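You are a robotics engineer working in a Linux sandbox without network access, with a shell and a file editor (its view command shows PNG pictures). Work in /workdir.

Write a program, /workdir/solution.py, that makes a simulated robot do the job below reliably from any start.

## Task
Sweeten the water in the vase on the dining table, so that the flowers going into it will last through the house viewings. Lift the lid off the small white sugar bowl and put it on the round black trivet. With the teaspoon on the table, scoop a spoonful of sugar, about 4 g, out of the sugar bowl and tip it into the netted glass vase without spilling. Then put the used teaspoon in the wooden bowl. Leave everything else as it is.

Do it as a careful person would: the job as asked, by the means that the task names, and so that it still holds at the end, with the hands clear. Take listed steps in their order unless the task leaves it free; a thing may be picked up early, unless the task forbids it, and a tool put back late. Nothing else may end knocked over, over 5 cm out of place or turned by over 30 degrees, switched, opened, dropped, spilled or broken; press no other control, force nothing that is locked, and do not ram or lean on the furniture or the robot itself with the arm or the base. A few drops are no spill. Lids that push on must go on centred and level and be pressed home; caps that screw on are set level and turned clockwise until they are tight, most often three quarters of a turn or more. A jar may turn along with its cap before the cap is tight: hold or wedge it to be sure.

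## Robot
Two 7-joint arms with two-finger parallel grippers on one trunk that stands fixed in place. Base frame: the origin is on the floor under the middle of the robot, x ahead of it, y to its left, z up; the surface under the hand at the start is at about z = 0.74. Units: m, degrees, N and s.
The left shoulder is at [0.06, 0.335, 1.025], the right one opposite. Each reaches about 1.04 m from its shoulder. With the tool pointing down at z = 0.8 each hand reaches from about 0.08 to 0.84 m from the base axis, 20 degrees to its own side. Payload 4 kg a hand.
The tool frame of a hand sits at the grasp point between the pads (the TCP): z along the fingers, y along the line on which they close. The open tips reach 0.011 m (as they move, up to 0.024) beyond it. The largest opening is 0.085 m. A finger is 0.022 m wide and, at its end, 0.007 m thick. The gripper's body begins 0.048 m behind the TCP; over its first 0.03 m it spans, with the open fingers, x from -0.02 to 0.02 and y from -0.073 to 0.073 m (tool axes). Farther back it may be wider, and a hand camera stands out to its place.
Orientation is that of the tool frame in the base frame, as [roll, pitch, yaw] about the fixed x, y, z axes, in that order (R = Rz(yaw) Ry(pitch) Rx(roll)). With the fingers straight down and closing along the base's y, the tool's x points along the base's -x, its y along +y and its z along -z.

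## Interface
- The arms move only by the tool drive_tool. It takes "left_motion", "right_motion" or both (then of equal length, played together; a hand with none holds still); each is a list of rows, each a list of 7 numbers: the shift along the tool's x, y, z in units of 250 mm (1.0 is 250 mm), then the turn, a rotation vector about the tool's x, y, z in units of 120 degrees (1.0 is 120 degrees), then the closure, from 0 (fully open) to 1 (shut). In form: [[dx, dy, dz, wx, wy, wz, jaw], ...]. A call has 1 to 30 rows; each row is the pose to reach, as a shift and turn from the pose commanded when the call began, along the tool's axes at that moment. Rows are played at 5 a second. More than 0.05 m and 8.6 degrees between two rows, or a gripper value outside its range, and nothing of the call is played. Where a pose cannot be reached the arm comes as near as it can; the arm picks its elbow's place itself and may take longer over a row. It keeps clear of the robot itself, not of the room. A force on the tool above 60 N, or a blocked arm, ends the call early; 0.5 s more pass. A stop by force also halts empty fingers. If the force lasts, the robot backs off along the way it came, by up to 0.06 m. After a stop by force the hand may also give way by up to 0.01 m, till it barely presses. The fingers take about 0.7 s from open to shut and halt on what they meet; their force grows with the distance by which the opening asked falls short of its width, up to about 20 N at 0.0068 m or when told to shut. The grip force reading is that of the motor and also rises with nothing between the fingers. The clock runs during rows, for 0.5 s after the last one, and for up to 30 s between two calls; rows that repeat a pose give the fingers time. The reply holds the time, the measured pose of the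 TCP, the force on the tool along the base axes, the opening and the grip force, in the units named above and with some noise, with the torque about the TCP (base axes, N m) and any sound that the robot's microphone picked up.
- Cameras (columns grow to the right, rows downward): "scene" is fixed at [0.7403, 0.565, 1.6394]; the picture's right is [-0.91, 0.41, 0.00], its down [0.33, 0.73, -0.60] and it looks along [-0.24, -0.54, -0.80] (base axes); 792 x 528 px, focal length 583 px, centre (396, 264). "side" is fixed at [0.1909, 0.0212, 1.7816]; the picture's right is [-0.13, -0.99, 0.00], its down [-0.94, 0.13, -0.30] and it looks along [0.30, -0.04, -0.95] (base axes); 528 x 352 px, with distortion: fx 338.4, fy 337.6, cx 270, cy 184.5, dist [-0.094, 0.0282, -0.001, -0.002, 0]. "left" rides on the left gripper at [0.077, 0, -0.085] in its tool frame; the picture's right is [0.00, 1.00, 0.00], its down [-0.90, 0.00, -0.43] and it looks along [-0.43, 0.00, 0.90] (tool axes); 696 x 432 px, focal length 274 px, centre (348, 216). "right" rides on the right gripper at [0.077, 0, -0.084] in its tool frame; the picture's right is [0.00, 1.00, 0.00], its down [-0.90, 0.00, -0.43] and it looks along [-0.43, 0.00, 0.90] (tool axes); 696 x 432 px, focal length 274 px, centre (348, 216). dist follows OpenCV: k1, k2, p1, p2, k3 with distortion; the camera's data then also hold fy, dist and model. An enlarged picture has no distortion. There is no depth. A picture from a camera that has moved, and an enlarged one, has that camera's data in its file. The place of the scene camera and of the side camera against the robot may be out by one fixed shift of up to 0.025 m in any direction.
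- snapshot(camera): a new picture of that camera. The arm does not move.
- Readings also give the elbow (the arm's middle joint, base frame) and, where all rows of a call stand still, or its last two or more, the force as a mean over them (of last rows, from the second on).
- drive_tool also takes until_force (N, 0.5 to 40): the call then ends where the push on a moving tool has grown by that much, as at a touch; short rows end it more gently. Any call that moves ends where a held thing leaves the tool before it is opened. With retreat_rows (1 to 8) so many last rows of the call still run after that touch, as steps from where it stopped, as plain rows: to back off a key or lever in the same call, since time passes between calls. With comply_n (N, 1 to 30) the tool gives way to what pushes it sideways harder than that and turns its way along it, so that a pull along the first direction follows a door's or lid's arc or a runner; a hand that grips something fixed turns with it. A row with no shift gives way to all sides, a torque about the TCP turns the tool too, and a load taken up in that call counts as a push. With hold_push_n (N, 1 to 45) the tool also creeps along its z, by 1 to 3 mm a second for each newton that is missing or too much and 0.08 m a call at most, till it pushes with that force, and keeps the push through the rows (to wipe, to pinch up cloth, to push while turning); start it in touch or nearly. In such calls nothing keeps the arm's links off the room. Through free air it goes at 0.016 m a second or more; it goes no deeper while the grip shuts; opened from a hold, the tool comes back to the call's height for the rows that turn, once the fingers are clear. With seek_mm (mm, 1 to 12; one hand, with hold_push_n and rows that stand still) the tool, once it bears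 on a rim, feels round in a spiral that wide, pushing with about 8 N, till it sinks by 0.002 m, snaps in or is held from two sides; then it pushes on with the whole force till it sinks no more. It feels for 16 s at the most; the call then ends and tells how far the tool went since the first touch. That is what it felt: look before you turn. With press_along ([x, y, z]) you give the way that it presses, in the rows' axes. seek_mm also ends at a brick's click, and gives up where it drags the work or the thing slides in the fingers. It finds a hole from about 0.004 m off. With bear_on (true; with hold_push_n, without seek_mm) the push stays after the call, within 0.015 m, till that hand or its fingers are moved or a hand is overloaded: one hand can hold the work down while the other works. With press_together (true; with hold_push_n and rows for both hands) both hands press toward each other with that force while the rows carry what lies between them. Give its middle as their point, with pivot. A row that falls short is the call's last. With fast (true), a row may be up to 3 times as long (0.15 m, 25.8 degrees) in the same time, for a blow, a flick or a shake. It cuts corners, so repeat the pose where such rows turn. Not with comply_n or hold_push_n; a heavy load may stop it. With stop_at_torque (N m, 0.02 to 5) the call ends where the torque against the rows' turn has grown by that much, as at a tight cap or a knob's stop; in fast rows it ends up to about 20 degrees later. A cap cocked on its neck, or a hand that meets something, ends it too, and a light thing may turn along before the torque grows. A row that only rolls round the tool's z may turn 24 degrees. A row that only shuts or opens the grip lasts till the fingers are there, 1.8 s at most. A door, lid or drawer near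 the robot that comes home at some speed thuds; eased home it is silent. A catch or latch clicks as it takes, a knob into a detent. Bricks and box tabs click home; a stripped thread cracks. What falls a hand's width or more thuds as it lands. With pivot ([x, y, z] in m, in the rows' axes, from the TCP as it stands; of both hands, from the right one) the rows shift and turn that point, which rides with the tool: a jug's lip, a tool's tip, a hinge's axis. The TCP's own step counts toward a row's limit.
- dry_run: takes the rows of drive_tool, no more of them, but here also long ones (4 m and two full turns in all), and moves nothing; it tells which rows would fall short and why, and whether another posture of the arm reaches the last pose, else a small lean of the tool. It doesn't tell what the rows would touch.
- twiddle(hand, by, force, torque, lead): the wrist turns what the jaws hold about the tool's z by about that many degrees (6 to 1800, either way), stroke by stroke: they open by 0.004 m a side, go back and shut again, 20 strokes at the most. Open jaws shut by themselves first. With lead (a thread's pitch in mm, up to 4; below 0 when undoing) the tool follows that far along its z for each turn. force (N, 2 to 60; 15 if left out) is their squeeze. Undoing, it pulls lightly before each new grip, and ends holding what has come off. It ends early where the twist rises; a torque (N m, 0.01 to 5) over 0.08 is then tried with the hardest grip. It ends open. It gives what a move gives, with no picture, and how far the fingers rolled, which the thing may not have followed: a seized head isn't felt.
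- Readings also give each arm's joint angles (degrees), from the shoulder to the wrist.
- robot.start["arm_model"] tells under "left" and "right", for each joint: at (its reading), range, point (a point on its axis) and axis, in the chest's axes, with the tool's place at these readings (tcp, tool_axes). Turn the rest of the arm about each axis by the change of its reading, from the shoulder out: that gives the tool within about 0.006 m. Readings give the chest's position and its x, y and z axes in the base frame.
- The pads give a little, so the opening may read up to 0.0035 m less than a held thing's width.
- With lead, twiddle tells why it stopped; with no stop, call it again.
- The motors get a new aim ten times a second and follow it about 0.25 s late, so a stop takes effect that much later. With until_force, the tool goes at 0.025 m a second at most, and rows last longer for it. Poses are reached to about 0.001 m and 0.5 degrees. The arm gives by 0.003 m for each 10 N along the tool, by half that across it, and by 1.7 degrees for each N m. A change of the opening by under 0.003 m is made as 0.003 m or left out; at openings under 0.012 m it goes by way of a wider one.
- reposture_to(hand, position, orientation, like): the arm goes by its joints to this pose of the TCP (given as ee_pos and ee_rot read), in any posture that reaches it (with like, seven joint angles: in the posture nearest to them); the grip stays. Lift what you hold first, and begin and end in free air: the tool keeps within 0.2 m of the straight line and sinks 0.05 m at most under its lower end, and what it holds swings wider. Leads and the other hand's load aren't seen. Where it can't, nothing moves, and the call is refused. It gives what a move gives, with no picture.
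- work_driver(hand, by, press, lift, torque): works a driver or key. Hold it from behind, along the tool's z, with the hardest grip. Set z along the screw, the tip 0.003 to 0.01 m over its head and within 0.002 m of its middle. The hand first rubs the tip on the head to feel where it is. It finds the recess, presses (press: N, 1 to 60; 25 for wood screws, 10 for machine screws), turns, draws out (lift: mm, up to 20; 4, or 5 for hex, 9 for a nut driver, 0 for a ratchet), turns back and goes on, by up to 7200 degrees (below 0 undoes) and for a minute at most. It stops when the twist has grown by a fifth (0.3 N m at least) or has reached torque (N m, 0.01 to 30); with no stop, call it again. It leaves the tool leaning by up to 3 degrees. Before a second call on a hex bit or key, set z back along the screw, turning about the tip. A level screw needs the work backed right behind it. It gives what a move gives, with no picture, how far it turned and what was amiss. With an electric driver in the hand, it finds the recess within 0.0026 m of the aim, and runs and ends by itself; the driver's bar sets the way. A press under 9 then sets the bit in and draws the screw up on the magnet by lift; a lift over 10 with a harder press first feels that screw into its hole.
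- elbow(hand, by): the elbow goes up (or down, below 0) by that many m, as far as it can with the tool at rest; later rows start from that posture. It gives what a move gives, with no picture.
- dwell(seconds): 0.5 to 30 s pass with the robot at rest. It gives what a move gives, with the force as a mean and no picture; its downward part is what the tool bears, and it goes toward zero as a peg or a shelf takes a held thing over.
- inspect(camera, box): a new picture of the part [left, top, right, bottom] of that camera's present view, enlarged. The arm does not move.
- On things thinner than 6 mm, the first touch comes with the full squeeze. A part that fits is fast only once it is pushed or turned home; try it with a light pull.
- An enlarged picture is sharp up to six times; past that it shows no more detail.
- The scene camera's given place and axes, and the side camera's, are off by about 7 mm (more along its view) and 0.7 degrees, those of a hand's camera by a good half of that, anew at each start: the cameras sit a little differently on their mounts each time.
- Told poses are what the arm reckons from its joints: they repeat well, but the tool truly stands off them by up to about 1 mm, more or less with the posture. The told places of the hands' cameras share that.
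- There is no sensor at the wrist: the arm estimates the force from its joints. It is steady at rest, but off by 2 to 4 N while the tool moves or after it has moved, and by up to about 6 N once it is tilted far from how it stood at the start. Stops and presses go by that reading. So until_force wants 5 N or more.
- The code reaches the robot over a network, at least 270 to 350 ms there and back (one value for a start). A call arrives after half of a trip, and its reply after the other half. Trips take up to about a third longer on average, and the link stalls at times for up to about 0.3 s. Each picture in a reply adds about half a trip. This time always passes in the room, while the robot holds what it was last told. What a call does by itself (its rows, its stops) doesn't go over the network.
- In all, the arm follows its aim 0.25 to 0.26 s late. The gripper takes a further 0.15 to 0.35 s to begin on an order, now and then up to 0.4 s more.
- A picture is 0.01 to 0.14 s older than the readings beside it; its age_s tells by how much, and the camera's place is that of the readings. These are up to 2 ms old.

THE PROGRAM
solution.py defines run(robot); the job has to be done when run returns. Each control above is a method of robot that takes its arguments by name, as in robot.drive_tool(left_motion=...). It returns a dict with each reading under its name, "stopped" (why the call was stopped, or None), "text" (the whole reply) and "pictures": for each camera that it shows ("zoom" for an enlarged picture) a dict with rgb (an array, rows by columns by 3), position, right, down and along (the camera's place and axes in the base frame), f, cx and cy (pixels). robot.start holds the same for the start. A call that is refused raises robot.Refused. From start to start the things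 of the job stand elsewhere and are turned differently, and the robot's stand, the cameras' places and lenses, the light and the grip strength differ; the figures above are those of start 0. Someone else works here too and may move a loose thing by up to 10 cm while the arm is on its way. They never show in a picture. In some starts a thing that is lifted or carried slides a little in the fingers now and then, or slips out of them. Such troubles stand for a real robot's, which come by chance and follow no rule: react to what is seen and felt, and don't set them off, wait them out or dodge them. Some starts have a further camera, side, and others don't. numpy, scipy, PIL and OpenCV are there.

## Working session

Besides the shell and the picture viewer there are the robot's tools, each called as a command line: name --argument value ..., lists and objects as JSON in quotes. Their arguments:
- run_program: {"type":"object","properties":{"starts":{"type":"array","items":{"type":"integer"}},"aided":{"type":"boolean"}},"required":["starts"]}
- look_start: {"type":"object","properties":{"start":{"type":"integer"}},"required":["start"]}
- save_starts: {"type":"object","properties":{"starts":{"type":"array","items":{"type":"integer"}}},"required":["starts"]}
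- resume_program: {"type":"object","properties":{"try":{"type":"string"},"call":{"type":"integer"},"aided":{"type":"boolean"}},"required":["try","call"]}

Start 0 reads:
time: 0.0
left_ee_pos: [0.4048, 0.2183, 1.1488]
left_ee_rot: [-180.0, 0.0, 180.0]
left_ft_force: [0.0, 0.0, 0.0]
left_torque: [0.0, 0.0, 0.0]
left_opening: 0.0853
left_finger_force: 0.1
left_joint angles: [-2.7, 7.9, -24.4, 79.9, 3.3, 92.9, 158.7]
left_elbow: [0.1151, 0.3389, 1.4418]
right_ee_pos: [0.4165, -0.1945, 1.0707]
right_ee_rot: [180.0, 0.0, -180.0]
right_ft_force: [0.0, 0.0, 0.0]
right_torque: [0.0, 0.0, 0.0]
right_opening: 0.0853
right_finger_force: 0.2
right_joint angles: [-24.3, 18.9, -61.2, 89.5, 16.6, 81.5, 141.9]
right_elbow: [0.176, -0.392, 1.425]
chest position: [-0.0001, 0.0, 1.0247]
chest axes: [[1.0, -0.0002, 0.0], [0.0002, 1.0, 0.0], [0.0, 0.0, 1.0]]
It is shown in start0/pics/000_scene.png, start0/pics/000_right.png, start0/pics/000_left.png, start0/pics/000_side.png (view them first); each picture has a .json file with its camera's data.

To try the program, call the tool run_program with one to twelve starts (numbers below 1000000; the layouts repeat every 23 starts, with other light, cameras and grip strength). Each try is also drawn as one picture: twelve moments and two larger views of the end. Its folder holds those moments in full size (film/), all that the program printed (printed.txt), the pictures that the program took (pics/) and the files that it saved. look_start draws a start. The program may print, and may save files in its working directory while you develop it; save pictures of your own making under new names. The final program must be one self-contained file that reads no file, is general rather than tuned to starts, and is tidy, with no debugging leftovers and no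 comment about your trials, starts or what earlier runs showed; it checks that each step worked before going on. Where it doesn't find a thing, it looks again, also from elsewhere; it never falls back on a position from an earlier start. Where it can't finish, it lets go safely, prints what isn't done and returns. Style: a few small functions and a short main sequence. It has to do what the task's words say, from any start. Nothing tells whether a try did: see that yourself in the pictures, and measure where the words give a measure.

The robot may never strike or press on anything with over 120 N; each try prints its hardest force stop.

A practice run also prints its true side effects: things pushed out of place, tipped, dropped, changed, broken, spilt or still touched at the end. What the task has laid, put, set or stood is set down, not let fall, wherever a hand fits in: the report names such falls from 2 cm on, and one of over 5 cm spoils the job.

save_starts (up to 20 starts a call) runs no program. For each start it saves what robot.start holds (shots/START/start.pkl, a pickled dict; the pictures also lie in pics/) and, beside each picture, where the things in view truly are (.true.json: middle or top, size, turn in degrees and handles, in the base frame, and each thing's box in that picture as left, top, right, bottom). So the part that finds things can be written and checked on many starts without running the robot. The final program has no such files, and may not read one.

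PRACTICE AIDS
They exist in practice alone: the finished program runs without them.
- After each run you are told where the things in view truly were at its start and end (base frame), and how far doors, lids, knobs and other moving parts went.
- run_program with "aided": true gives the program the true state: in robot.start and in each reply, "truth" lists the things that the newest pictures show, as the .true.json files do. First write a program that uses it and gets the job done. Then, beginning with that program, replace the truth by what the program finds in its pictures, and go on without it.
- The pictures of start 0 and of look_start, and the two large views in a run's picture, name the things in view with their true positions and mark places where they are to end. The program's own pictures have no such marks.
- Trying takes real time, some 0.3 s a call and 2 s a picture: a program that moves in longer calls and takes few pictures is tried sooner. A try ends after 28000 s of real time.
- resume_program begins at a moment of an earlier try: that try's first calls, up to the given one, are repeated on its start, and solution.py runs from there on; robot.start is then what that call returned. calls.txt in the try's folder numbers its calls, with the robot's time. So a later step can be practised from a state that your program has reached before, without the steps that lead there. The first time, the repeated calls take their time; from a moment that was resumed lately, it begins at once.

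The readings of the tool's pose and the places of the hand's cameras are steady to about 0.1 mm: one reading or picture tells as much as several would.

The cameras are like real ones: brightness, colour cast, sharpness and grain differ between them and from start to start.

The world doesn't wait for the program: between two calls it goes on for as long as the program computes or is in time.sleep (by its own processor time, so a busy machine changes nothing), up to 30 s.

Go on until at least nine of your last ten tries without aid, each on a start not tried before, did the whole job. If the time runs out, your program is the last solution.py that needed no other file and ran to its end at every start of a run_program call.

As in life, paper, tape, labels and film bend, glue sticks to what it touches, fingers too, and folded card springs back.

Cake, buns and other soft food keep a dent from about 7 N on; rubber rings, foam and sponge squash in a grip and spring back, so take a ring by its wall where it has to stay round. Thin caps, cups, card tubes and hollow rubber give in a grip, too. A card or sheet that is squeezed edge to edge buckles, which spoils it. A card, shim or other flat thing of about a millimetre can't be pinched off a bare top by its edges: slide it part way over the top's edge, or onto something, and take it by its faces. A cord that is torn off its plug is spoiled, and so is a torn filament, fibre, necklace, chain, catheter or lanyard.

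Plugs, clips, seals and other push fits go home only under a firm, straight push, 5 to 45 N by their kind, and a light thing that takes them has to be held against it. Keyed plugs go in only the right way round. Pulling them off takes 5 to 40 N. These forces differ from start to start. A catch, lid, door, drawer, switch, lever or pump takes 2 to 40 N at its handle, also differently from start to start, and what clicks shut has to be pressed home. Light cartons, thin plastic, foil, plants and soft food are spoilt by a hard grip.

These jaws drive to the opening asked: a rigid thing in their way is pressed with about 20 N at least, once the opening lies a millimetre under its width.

```bash
cd /workdir; ls -laR . | head -60; cat start0/pics/*.json; nproc; free -g; python3 -c "import cv2,scipy,numpy;print(cv2.__version__,scipy.__version__,numpy.__version__)"; pip list 2>/dev/null
```

```text
.:
total 16
drwxr-xr-x  4 agent agent 4096 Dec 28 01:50 .
drwxr-xr-x 22 root  root  4096 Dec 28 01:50 ..
drwxr-xr-x  2 agent agent 4096 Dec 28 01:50 pics
drwxr-xr-x  3 agent agent 4096 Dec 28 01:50 start0

./pics:
total 8
drwxr-xr-x 2 agent agent 4096 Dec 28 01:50 .
drwxr-xr-x 4 agent agent 4096 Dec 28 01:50 ..

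./start0:
total 12
drwxr-xr-x 3 agent agent 4096 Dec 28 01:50 .
drwxr-xr-x 4 agent agent 4096 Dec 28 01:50 ..
drwxr-xr-x 2 agent agent 4096 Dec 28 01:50 pics

./start0/pics:
total 1848
drwxr-xr-x 2 agent agent   4096 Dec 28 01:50 .
drwxr-xr-x 3 agent agent   4096 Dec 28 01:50 ..
-rw-r--r-- 1 agent agent    197 Jan  1  1970 000_left.json
-rw-r--r-- 1 agent agent 470899 Jan  1  1970 000_left.png
-rw-r--r-- 1 agent agent    196 Jan  1  1970 000_right.json
-rw-r--r-- 1 agent agent 440312 Jan  1  1970 000_right.png
-rw-r--r-- 1 agent agent    196 Jan  1  1970 000_scene.json
-rw-r--r-- 1 agent agent 642370 Jan  1  1970 000_scene.png
-rw-r--r-- 1 agent agent    276 Jan  1  1970 000_side.json
-rw-r--r-- 1 agent agent 307740 Jan  1  1970 000_side.png
{"position": [0.3284, 0.2186, 1.2331], "right": [0.0011, 1.0, -0.0002], "down": [0.9027, -0.0009, 0.4304], "along": [0.4304, -0.0006, -0.9027], "f": 273.9, "cx": 348.0, "cy": 216.0, "age_s": 0.034}{"position": [0.3393, -0.1942, 1.155], "right": [0.002, 1.0, -0.0003], "down": [0.9023, -0.0016, 0.4311], "along": [0.4311, -0.0011, -0.9023], "f": 273.9, "cx": 348.0, "cy": 216.0, "age_s": 0.039}{"position": [0.7403, 0.565, 1.6394], "right": [-0.9139, 0.4058, 0.0], "down": [0.3258, 0.7338, -0.5961], "along": [-0.2419, -0.5448, -0.8029], "f": 583.3, "cx": 396.0, "cy": 264.0, "age_s": 0.06}{"position": [0.1909, 0.0212, 1.7816], "right": [-0.1343, -0.9909, 0.0], "down": [-0.9442, 0.1279, -0.3036], "along": [0.3008, -0.0408, -0.9528], "f": 338.4, "cx": 270.0, "cy": 184.5, "fy": 337.6, "dist": [-0.094, 0.0282, -0.001, -0.002, 0], "model": "radial", "age_s": 0.074}2
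               total        used        free      shared  buff/cache   available
Mem:               3           0           3           0           0           3
Swap:              0           0           0
4.12.0 1.16.1 2.3.5
```

View /workdir/start0/pics/000_scene.png

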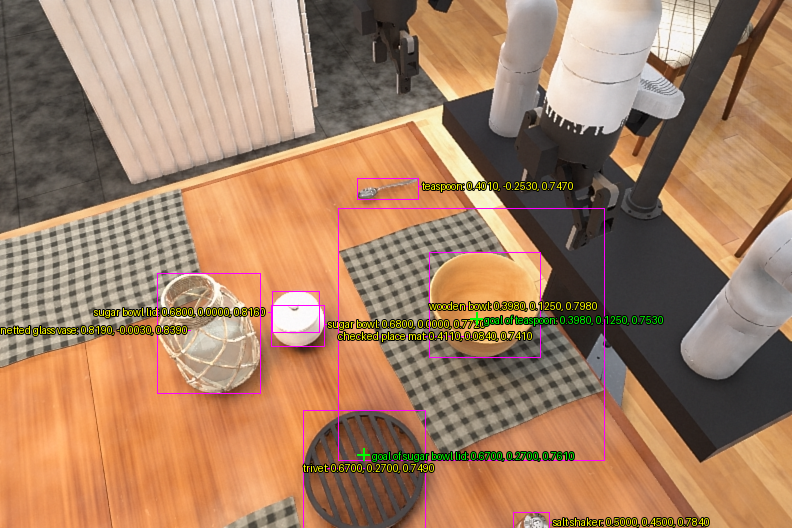

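View /workdir/start0/pics/000_right.png

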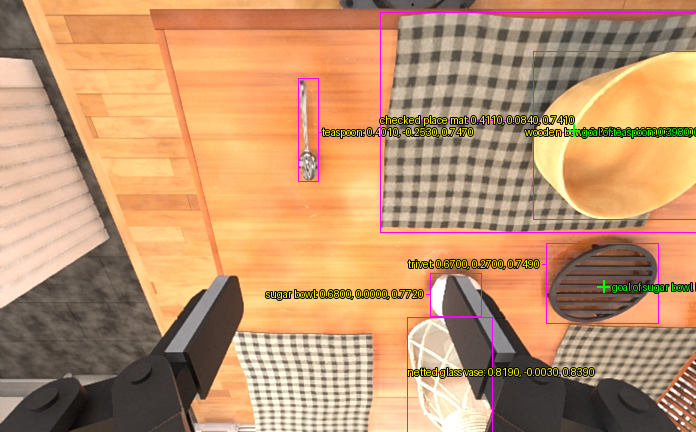

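View /workdir/start0/pics/000_left.png

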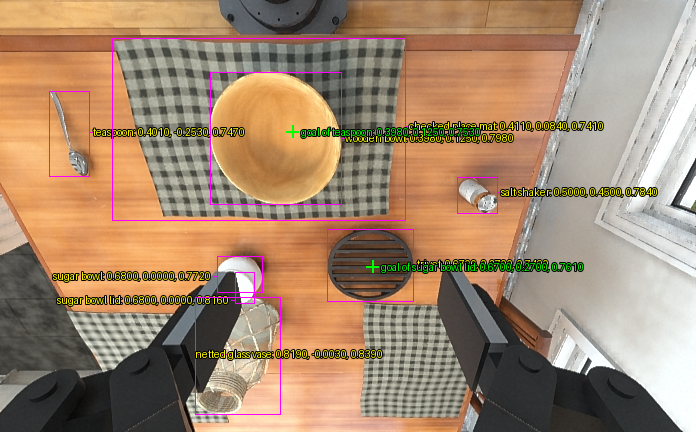

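View /workdir/start0/pics/000_side.png

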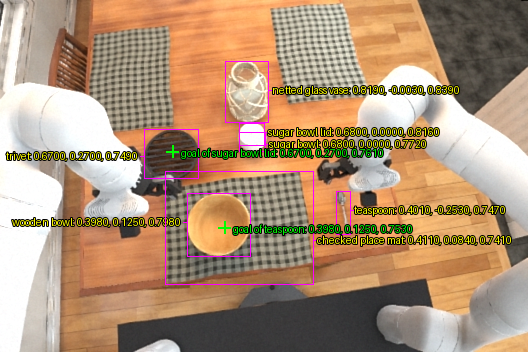

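save_starts --starts '[0,1,2,3,4,5,6,7,8,9,10,11,12,13,14,15,16,17,18,19]'

```text
shots/0: start.pkl, pics/000_scene.true.json, pics/000_right.true.json, pics/000_left.true.json, pics/000_side.true.json
shots/1: start.pkl, pics/000_scene.true.json, pics/000_right.true.json, pics/000_left.true.json, pics/000_side.true.json
shots/2: start.pkl, pics/000_scene.true.json, pics/000_right.true.json, pics/000_left.true.json, pics/000_side.true.json
shots/3: start.pkl, pics/000_scene.true.json, pics/000_right.true.json, pics/000_left.true.json, pics/000_side.true.json
shots/4: start.pkl, pics/000_scene.true.json, pics/000_right.true.json, pics/000_left.true.json, pics/000_side.true.json
shots/5: start.pkl, pics/000_scene.true.json, pics/000_right.true.json, pics/000_left.true.json, pics/000_side.true.json
shots/6: start.pkl, pics/000_scene.true.json, pics/000_right.true.json, pics/000_left.true.json, pics/000_side.true.json
shots/7: start.pkl, pics/000_scene.true.json, pics/000_right.true.json, pics/000_left.true.json, pics/000_side.true.json
shots/8: start.pkl, pics/000_scene.true.json, pics/000_right.true.json, pics/000_left.true.json, pics/000_side.true.json
shots/9: start.pkl, pics/000_scene.true.json, pics/000_right.true.json, pics/000_left.true.json, pics/000_side.true.json
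shots/10: start.pkl, pics/000_scene.true.json, pics/000_right.true.json, pics/000_left.true.json, pics/000_side.true.json
shots/11: start.pkl, pics/000_scene.true.json, pics/000_right.true.json, pics/000_left.true.json, pics/000_side.true.json
shots/12: start.pkl, pics/000_scene.true.json, pics/000_right.true.json, pics/000_left.true.json, pics/000_side.true.json
shots/13: start.pkl, pics/000_scene.true.json, pics/000_right.true.json, pics/000_left.true.json, pics/000_side.true.json
shots/14: start.pkl, pics/000_scene.true.json, pics/000_right.true.json, pics/000_left.true.json, pics/000_side.true.json
shots/15: start.pkl, pics/000_scene.true.json, pics/000_right.true.json, pics/000_left.true.json, pics/000_side.true.json
shots/16: start.pkl, pics/000_scene.true.json, pics/000_right.true.json, pics/000_left.true.json, pics/000_side.true.json
shots/17: start.pkl, pics/000_scene.true.json, pics/000_right.true.json, pics/000_left.true.json, pics/000_side.true.json
shots/18: start.pkl, pics/000_scene.true.json, pics/000_right.true.json, pics/000_left.true.json, pics/000_side.true.json
shots/19: start.pkl, pics/000_scene.true.json, pics/000_right.true.json, pics/000_left.true.json, pics/000_side.true.json
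```

save_starts --starts '[20,21,22,23,24,25,26,27,28,29,30,31,32,33,34,35,36,37,38,39]'

```text
shots/20: start.pkl, pics/000_scene.true.json, pics/000_right.true.json, pics/000_left.true.json, pics/000_side.true.json
shots/21: start.pkl, pics/000_scene.true.json, pics/000_right.true.json, pics/000_left.true.json, pics/000_side.true.json
shots/22: start.pkl, pics/000_scene.true.json, pics/000_right.true.json, pics/000_left.true.json, pics/000_side.true.json
shots/23: start.pkl, pics/000_scene.true.json, pics/000_right.true.json, pics/000_left.true.json, pics/000_side.true.json
shots/24: start.pkl, pics/000_scene.true.json, pics/000_right.true.json, pics/000_left.true.json, pics/000_side.true.json
shots/25: start.pkl, pics/000_scene.true.json, pics/000_right.true.json, pics/000_left.true.json, pics/000_side.true.json
shots/26: start.pkl, pics/000_scene.true.json, pics/000_right.true.json, pics/000_left.true.json, pics/000_side.true.json
shots/27: start.pkl, pics/000_scene.true.json, pics/000_right.true.json, pics/000_left.true.json, pics/000_side.true.json
shots/28: start.pkl, pics/000_scene.true.json, pics/000_right.true.json, pics/000_left.true.json, pics/000_side.true.json
shots/29: start.pkl, pics/000_scene.true.json, pics/000_right.true.json, pics/000_left.true.json, pics/000_side.true.json
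shots/30: start.pkl, pics/000_scene.true.json, pics/000_right.true.json, pics/000_left.true.json, pics/000_side.true.json
shots/31: start.pkl, pics/000_scene.true.json, pics/000_right.true.json, pics/000_left.true.json, pics/000_side.true.json
shots/32: start.pkl, pics/000_scene.true.json, pics/000_right.true.json, pics/000_left.true.json, pics/000_side.true.json
shots/33: start.pkl, pics/000_scene.true.json, pics/000_right.true.json, pics/000_left.true.json, pics/000_side.true.json
shots/34: start.pkl, pics/000_scene.true.json, pics/000_right.true.json, pics/000_left.true.json, pics/000_side.true.json
shots/35: start.pkl, pics/000_scene.true.json, pics/000_right.true.json, pics/000_left.true.json, pics/000_side.true.json
shots/36: start.pkl, pics/000_scene.true.json, pics/000_right.true.json, pics/000_left.true.json, pics/000_side.true.json
shots/37: start.pkl, pics/000_scene.true.json, pics/000_right.true.json, pics/000_left.true.json, pics/000_side.true.json
shots/38: start.pkl, pics/000_scene.true.json, pics/000_right.true.json, pics/000_left.true.json, pics/000_side.true.json
shots/39: start.pkl, pics/000_scene.true.json, pics/000_right.true.json, pics/000_left.true.json, pics/000_side.true.json
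```

```bash
cd /workdir; ls shots/0 shots/0/pics; cat shots/0/pics/000_scene.true.json; echo; python3 -c "
import pickle
s=pickle.load(open('shots/0/start.pkl','rb'))
for k,v in s.items():
    if k!='pictures': print(k,':',v)
print({k:list(v.keys()) for k,v in s['pictures'].items()})
"
```

```text
shots/0:
pics
start.pkl

shots/0/pics:
000_left.json
000_left.png
000_left.true.json
000_right.json
000_right.png
000_right.true.json
000_scene.json
000_scene.png
000_scene.true.json
000_side.json
000_side.png
000_side.true.json
{"time_s": 0.0, "things": [{"name": "sugar bowl lid", "centre": [0.68, 0.0, 0.816], "size": [0.078, 0.078, 0.036], "yaw": -90.0, "tilt": 0, "foot_top_z": [0.798, 0.834], "handles": [[0.68, 0.0, 0.83]], "box": [272, 291, 319, 332]}, {"name": "trivet", "centre": [0.67, 0.27, 0.749], "size": [0.18, 0.18, 0.018], "yaw": -90.0, "tilt": 0, "foot_top_z": [0.74, 0.758], "box": [303, 410, 425, 528]}, {"name": "teaspoon", "centre": [0.401, -0.253, 0.747], "size": [0.14, 0.029, 0.014], "yaw": 1.0, "tilt": 0, "foot_top_z": [0.74, 0.754], "handles": [[0.382, -0.253, 0.747]], "box": [357, 178, 418, 199]}, {"name": "sugar bowl", "centre": [0.68, 0.0, 0.772], "size": [0.089, 0.089, 0.065], "yaw": -90.0, "tilt": 0, "foot_top_z": [0.74, 0.805], "box": [271, 305, 324, 346]}, {"name": "netted glass vase", "centre": [0.819, -0.003, 0.839], "size": [0.124, 0.122, 0.198], "yaw": -174.0, "tilt": 0, "foot_top_z": [0.74, 0.938], "box": [157, 273, 260, 393]}, {"name": "wooden bowl", "centre": [0.398, 0.125, 0.798], "size": [0.176, 0.172, 0.111], "yaw": 171.0, "tilt": 0, "foot_top_z": [0.742, 0.853], "box": [429, 252, 540, 357]}, {"name": "checked place mat", "centre": [0.411, 0.084, 0.741], "corners": [[0.556, -0.138, 0.742], [0.555, 0.304, 0.742], [0.263, 0.311, 0.742], [0.264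, -0.131, 0.742]], "top_z": 0.743, "own_corners": [[0.263, 0.311, 0.742], [0.264, -0.131, 0.742], [0.556, -0.138, 0.742], [0.555, 0.304, 0.742]], "lies_open": 1.0, "box": [338, 208, 604, 460]}, {"name": "salt shaker", "centre": [0.5, 0.45, 0.784], "size": [0.042, 0.042, 0.088], "yaw": -90.0, "tilt": 0, "foot_top_z": [0.74, 0.828], "box": [513, 512, 549, 528]}]}
stopped : None
text : time: 0.0
left_ee_pos: [0.4048, 0.2183, 1.1488]
left_ee_rot: [-180.0, 0.0, 180.0]
left_ft_force: [0.0, 0.0, 0.0]
left_torque: [0.0, 0.0, 0.0]
left_opening: 0.0853
left_finger_force: 0.1
left_joint angles: [-2.7, 7.9, -24.4, 79.9, 3.3, 92.9, 158.7]
left_elbow: [0.1151, 0.3389, 1.4418]
right_ee_pos: [0.4165, -0.1945, 1.0707]
right_ee_rot: [180.0, 0.0, -180.0]
right_ft_force: [0.0, 0.0, 0.0]
right_torque: [0.0, 0.0, 0.0]
right_opening: 0.0853
right_finger_force: 0.2
right_joint angles: [-24.3, 18.9, -61.2, 89.5, 16.6, 81.5, 141.9]
right_elbow: [0.176, -0.392, 1.425]
chest position: [-0.0001, 0.0, 1.0247]
chest axes: [[1.0, -0.0002, 0.0], [0.0002, 1.0, 0.0], [0.0, 0.0, 1.0]]
time : 0.0
left_ee_pos : [0.4048, 0.2183, 1.1488]
left_ee_rot : [-180.0, 0.0, 180.0]
left_ft_force : [0.0, 0.0, 0.0]
left_torque : [0.0, 0.0, 0.0]
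left_opening : 0.0853
left_finger_force : 0.1
left_joint angles : [-2.7, 7.9, -24.4, 79.9, 3.3, 92.9, 158.7]
left_elbow : [0.1151, 0.3389, 1.4418]
right_ee_pos : [0.4165, -0.1945, 1.0707]
right_ee_rot : [180.0, 0.0, -180.0]
right_ft_force : [0.0, 0.0, 0.0]
right_torque : [0.0, 0.0, 0.0]
right_opening : 0.0853
right_finger_force : 0.2
right_joint angles : [-24.3, 18.9, -61.2, 89.5, 16.6, 81.5, 141.9]
right_elbow : [0.176, -0.392, 1.425]
chest position : [-0.0001, 0.0, 1.0247]
chest axes : [[1.0, -0.0002, 0.0], [0.0002, 1.0, 0.0], [0.0, 0.0, 1.0]]
arm_model : {'left': {'at': [-2.7, 7.88, -24.36, 79.88, 3.26, 92.94, 158.71], 'range': [[-175.0, 175.0], [-126.0, 126.0], [-175.0, 175.0], [2.0, 145.0], [-175.0, 175.0], [-117.0, 117.0], [-175.0, 175.0]], 'point': [[0.06, 0.33, -0.1284], [0.0597, 0.3354, 0.0], [0.0883, 0.3431, 0.2084], [0.1147, 0.3385, 0.4171], [0.3064, 0.257, 0.4282], [0.4049, 0.2184, 0.4336], [0.4048, 0.2183, 0.2661]], 'axis': [[0.0, 0.0, -1.0], [-0.0471, 0.9989, 0.0], [0.137, 0.0065, 0.9906], [0.3653, 0.9292, -0.0566], [0.9305, -0.3627, 0.0511], [0.3631, 0.9317, 0.0002], [-0.0001, 0.0003, -1.0]], 'slides': [False, False, False, False, False, False, False], 'tcp': [0.4048, 0.2184, 0.1241], 'tool_axes': [[-1.0, 0.0, 0.0001], [0.0, 1.0, 0.0003], [-0.0001, 0.0003, -1.0]]}, 'right': {'at': [-24.27, 18.86, -61.19, 89.49, 16.65, 81.5, 141.89], 'range': [[-175.0, 175.0], [-126.0, 126.0], [-175.0, 175.0], [2.0, 145.0], [-175.0, 175.0], [-117.0, 117.0], [-175.0, 175.0]], 'point': [[0.06, -0.33, -0.1284], [0.0578, -0.3349, 0.0], [0.1172, -0.3687, 0.1991], [0.1756, -0.3916, 0.4], [0.3343, -0.2595, 0.3711], [0.4167, -0.1947, 0.3555], [0.4166, -0.1945, 0.188]], 'axis': [[0.0, 0.0, 1.0], [0.411, 0.9116, 0.0], [-0.2947, 0.1328, -0.9463], [-0.5578, 0.7801, 0.2832], [-0.7785, -0.6101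, 0.1473], [-0.6169, 0.7871, -0.0001], [-0.0005, -0.0002, 1.0]], 'slides': [False, False, False, False, False, False, False], 'tcp': [0.4167, -0.1945, 0.046], 'tool_axes': [[-1.0, 0.0005, -0.0005], [0.0005, 1.0, 0.0002], [0.0005, 0.0002, -1.0]]}}
{'scene': ['position', 'right', 'down', 'along', 'f', 'cx', 'cy', 'age_s', 'rgb'], 'right': ['position', 'right', 'down', 'along', 'f', 'cx', 'cy', 'age_s', 'rgb'], 'left': ['position', 'right', 'down', 'along', 'f', 'cx', 'cy', 'age_s', 'rgb'], 'side': ['position', 'right', 'down', 'along', 'f', 'cx', 'cy', 'fy', 'dist', 'model', 'age_s', 'rgb']}
```

```bash
cd /workdir; cat > tab.py <<'E'
import json,glob,pickle,sys
def truth(s):
    T={}
    for f in sorted(glob.glob(f'shots/{s}/pics/*.true.json')):
        for t in json.load(open(f))['things']:
            T.setdefault(t['name'],t)
    return T
if __name__=='__main__':
  for s in range(40):
    T=truth(s); st=pickle.load(open(f'shots/{s}/start.pkl','rb'))
    o=f'{s:2d} '
    for n,k in [('teaspoon','sp'),('sugar bowl','sb'),('trivet','tr'),('netted glass vase','va'),('wooden bowl','wb')]:
        t=T.get(n)
        o+=f"{k} {t['centre'][0]:.3f},{t['centre'][1]:.3f},{t['foot_top_z'][0]:.3f} y{t['yaw']:.0f} | " if t else k+' none | '
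    print(o, 'side' in st['pictures'], [n for n in T if n not in('teaspoon','sugar bowl','trivet','netted glass vase','wooden bowl','sugar bowl lid','checked place mat','salt shaker')])
  for n in ['teaspoon','sugar bowl','sugar bowl lid','trivet','netted glass vase','wooden bowl']:
    print(n,set(tuple(truth(s)[n]['size']) for s in range(40) if n in truth(s)))
E
python3 tab.py
```

```text
 0 sp 0.401,-0.253,0.740 y1 | sb 0.680,0.000,0.740 y-90 | tr 0.670,0.270,0.740 y-90 | va 0.819,-0.003,0.740 y-174 | wb 0.398,0.125,0.742 y171 |  True []
 1 sp 0.486,-0.387,0.740 y20 | sb 0.630,-0.050,0.740 y-90 | tr 0.620,0.220,0.740 y-90 | va 0.785,-0.055,0.740 y6 | wb 0.400,-0.116,0.742 y70 |  True []
 2 sp 0.373,-0.421,0.740 y-110 | sb 0.630,-0.050,0.740 y-90 | tr 0.620,0.220,0.740 y-90 | va 0.894,-0.101,0.740 y21 | wb 0.331,0.044,0.742 y141 |  True []
 3 sp 0.542,-0.159,0.740 y-99 | sb 0.630,-0.050,0.740 y-90 | tr 0.620,0.220,0.740 y-90 | va 0.872,-0.061,0.740 y-155 | wb 0.374,-0.023,0.742 y94 |  True []
 4 sp 0.658,-0.596,0.740 y122 | sb 0.630,-0.250,0.740 y-90 | tr 0.620,0.020,0.740 y-90 | va 1.034,-0.275,0.740 y45 | wb 0.336,-0.160,0.742 y-113 |  True []
 5 sp 0.456,-0.466,0.740 y60 | sb 0.680,-0.100,0.740 y-90 | tr 0.670,0.170,0.740 y-90 | va 0.923,-0.112,0.740 y59 | wb 0.444,-0.213,0.740 y136 |  True []
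 6 sp 0.472,-0.302,0.740 y-64 | sb 0.730,0.050,0.740 y-90 | tr 0.720,0.320,0.740 y-90 | va 0.896,0.054,0.740 y-44 | wb 0.441,-0.064,0.740 y-47 |  True []
 7 sp 0.555,-0.433,0.740 y-156 | sb 0.630,-0.050,0.740 y-90 | tr 0.620,0.220,0.740 y-90 | va 0.860,-0.076,0.740 y-118 | wb 0.330,0.084,0.742 y-178 |  True []
 8 sp 0.670,-0.201,0.740 y-101 | sb 0.630,0.000,0.740 y-90 | tr 0.620,0.270,0.740 y-90 | va 0.859,-0.049,0.740 y-13 | wb 0.311,-0.117,0.740 y6 |  True []
 9 sp 0.493,-0.299,0.740 y-174 | sb 0.630,-0.100,0.740 y-90 | tr 0.620,0.170,0.740 y-90 | va 0.826,-0.163,0.740 y89 | wb 0.329,-0.042,0.742 y10 |  True []
10 sp 0.682,-0.443,0.740 y11 | sb 0.680,-0.100,0.740 y-90 | tr 0.670,0.170,0.740 y-90 | va 0.951,-0.132,0.740 y-44 | wb 0.419,-0.175,0.742 y177 |  True []
11 sp 0.624,-0.418,0.740 y-11 | sb 0.630,-0.250,0.740 y-90 | tr 0.620,0.020,0.740 y-90 | va 1.031,-0.270,0.740 y44 | wb 0.341,-0.113,0.742 y-71 |  True []
12 sp 0.566,-0.329,0.740 y-51 | sb 0.630,0.000,0.740 y-90 | tr 0.620,0.270,0.740 y-90 | va 0.897,-0.005,0.740 y-48 | wb 0.398,-0.082,0.741 y-159 |  True []
13 sp 0.413,-0.523,0.740 y16 | sb 0.630,-0.250,0.740 y-90 | tr 0.620,0.020,0.740 y-90 | va 1.033,-0.294,0.740 y113 | wb 0.345,-0.282,0.742 y97 |  True []
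14 sp 0.435,-0.373,0.740 y-35 | sb 0.630,-0.050,0.740 y-90 | tr 0.620,0.220,0.740 y-90 | va 0.954,-0.045,0.740 y0 | wb 0.288,-0.010,0.742 y-112 |  True []
15 sp 0.691,-0.229,0.740 y-132 | sb 0.630,0.000,0.740 y-90 | tr 0.620,0.270,0.740 y-90 | va 0.987,0.007,0.740 y-5 | wb 0.279,0.048,0.742 y-78 |  True []
16 sp 0.513,-0.334,0.740 y-18 | sb 0.630,0.050,0.740 y-90 | tr 0.620,0.320,0.740 y-90 | va 0.984,0.024,0.740 y21 | wb 0.303,0.019,0.742 y-163 |  True []
17 sp 0.696,-0.372,0.740 y123 | sb 0.630,0.000,0.740 y-90 | tr 0.620,0.270,0.740 y-90 | va 0.931,-0.039,0.740 y10 | wb 0.440,-0.009,0.742 y155 |  True []
18 sp 0.610,-0.235,0.740 y-40 | sb 0.630,-0.050,0.740 y-90 | tr 0.620,0.220,0.740 y-90 | va 0.983,-0.054,0.740 y-102 | wb 0.292,-0.083,0.742 y-5 |  True []
19 sp 0.619,-0.279,0.740 y138 | sb 0.630,-0.100,0.740 y-90 | tr 0.620,0.170,0.740 y-90 | va 0.796,-0.073,0.740 y-163 | wb 0.442,-0.068,0.742 y49 |  True []
20 sp 0.629,0.104,0.740 y32 | sb 0.630,0.450,0.740 y-90 | tr 0.620,0.720,0.740 y-90 | va 1.023,0.444,0.740 y125 | wb 0.397,0.320,0.743 y-133 |  True []
21 sp 0.706,-0.281,0.740 y86 | sb 0.680,0.000,0.740 y-90 | tr 0.670,0.270,0.740 y-90 | va 0.896,-0.058,0.740 y2 | wb 0.430,-0.053,0.742 y-140 |  True []
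22 sp 0.442,-0.285,0.740 y56 | sb 0.630,-0.050,0.740 y-90 | tr 0.620,0.220,0.740 y-90 | va 0.832,-0.073,0.740 y-29 | wb 0.347,0.016,0.742 y-143 |  True []
23 sp 0.401,-0.253,0.740 y1 | sb 0.680,0.000,0.740 y-90 | tr 0.670,0.270,0.740 y-90 | va 0.819,-0.003,0.740 y-174 | wb 0.398,0.125,0.742 y171 |  True []
24 sp 0.486,-0.387,0.740 y20 | sb 0.630,-0.050,0.740 y-90 | tr 0.620,0.220,0.740 y-90 | va 0.785,-0.055,0.740 y6 | wb 0.400,-0.116,0.742 y70 |  True []
25 sp 0.373,-0.421,0.740 y-110 | sb 0.630,-0.050,0.740 y-90 | tr 0.620,0.220,0.740 y-90 | va 0.894,-0.101,0.740 y21 | wb 0.331,0.044,0.742 y141 |  True []
26 sp 0.542,-0.159,0.740 y-99 | sb 0.630,-0.050,0.740 y-90 | tr 0.620,0.220,0.740 y-90 | va 0.872,-0.061,0.740 y-155 | wb 0.374,-0.023,0.742 y94 |  True []
27 sp 0.658,-0.596,0.740 y122 | sb 0.630,-0.250,0.740 y-90 | tr 0.620,0.020,0.740 y-90 | va 1.034,-0.275,0.740 y45 | wb 0.336,-0.160,0.742 y-113 |  True []
28 sp 0.456,-0.466,0.740 y60 | sb 0.680,-0.100,0.740 y-90 | tr 0.670,0.170,0.740 y-90 | va 0.923,-0.112,0.740 y59 | wb 0.444,-0.213,0.740 y136 |  True []
29 sp 0.472,-0.302,0.740 y-64 | sb 0.730,0.050,0.740 y-90 | tr 0.720,0.320,0.740 y-90 | va 0.896,0.054,0.740 y-44 | wb 0.441,-0.064,0.740 y-47 |  True []
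30 sp 0.555,-0.433,0.740 y-156 | sb 0.630,-0.050,0.740 y-90 | tr 0.620,0.220,0.740 y-90 | va 0.860,-0.076,0.740 y-118 | wb 0.330,0.084,0.742 y-178 |  True []
31 sp 0.670,-0.201,0.740 y-101 | sb 0.630,0.000,0.740 y-90 | tr 0.620,0.270,0.740 y-90 | va 0.859,-0.049,0.740 y-13 | wb 0.311,-0.117,0.740 y6 |  True []
32 sp 0.493,-0.299,0.740 y-174 | sb 0.630,-0.100,0.740 y-90 | tr 0.620,0.170,0.740 y-90 | va 0.826,-0.163,0.740 y89 | wb 0.329,-0.042,0.742 y10 |  True []
33 sp 0.682,-0.443,0.740 y11 | sb 0.680,-0.100,0.740 y-90 | tr 0.670,0.170,0.740 y-90 | va 0.951,-0.132,0.740 y-44 | wb 0.419,-0.175,0.742 y177 |  True []
34 sp 0.624,-0.418,0.740 y-11 | sb 0.630,-0.250,0.740 y-90 | tr 0.620,0.020,0.740 y-90 | va 1.031,-0.270,0.740 y44 | wb 0.341,-0.113,0.742 y-71 |  True []
35 sp 0.566,-0.329,0.740 y-51 | sb 0.630,0.000,0.740 y-90 | tr 0.620,0.270,0.740 y-90 | va 0.897,-0.005,0.740 y-48 | wb 0.398,-0.082,0.741 y-159 |  True []
36 sp 0.413,-0.523,0.740 y16 | sb 0.630,-0.250,0.740 y-90 | tr 0.620,0.020,0.740 y-90 | va 1.033,-0.294,0.740 y112 | wb 0.345,-0.282,0.742 y97 |  True []
37 sp 0.435,-0.373,0.740 y-35 | sb 0.630,-0.050,0.740 y-90 | tr 0.620,0.220,0.740 y-90 | va 0.954,-0.045,0.740 y0 | wb 0.288,-0.010,0.742 y-112 |  True []
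38 sp 0.691,-0.229,0.740 y-132 | sb 0.630,0.000,0.740 y-90 | tr 0.620,0.270,0.740 y-90 | va 0.987,0.007,0.740 y-5 | wb 0.279,0.048,0.742 y-78 |  True []
39 sp 0.513,-0.334,0.740 y-18 | sb 0.630,0.050,0.740 y-90 | tr 0.620,0.320,0.740 y-90 | va 0.984,0.024,0.740 y21 | wb 0.303,0.019,0.742 y-163 |  True []
teaspoon {(0.14, 0.029, 0.014)}
sugar bowl {(0.089, 0.089, 0.065)}
sugar bowl lid {(0.078, 0.078, 0.036)}
trivet {(0.18, 0.18, 0.018)}
netted glass vase {(0.124, 0.122, 0.198)}
wooden bowl {(0.176, 0.172, 0.111)}
```

```bash
cd /workdir; python3 -c "
import cv2,numpy as np
for cam,w,h in [('scene',495,330)]:
  for k in range(2):
    ims=[cv2.resize(cv2.imread(f'shots/{s}/pics/000_{cam}.png'),(w,h),interpolation=cv2.INTER_AREA) for s in range(12*k,12*k+12)]
    cv2.imwrite(f'm_{cam}{k}.png',np.vstack([np.hstack(ims[i*3:i*3+3]) for i in range(4)]))
"
```

```text
(no output)
```

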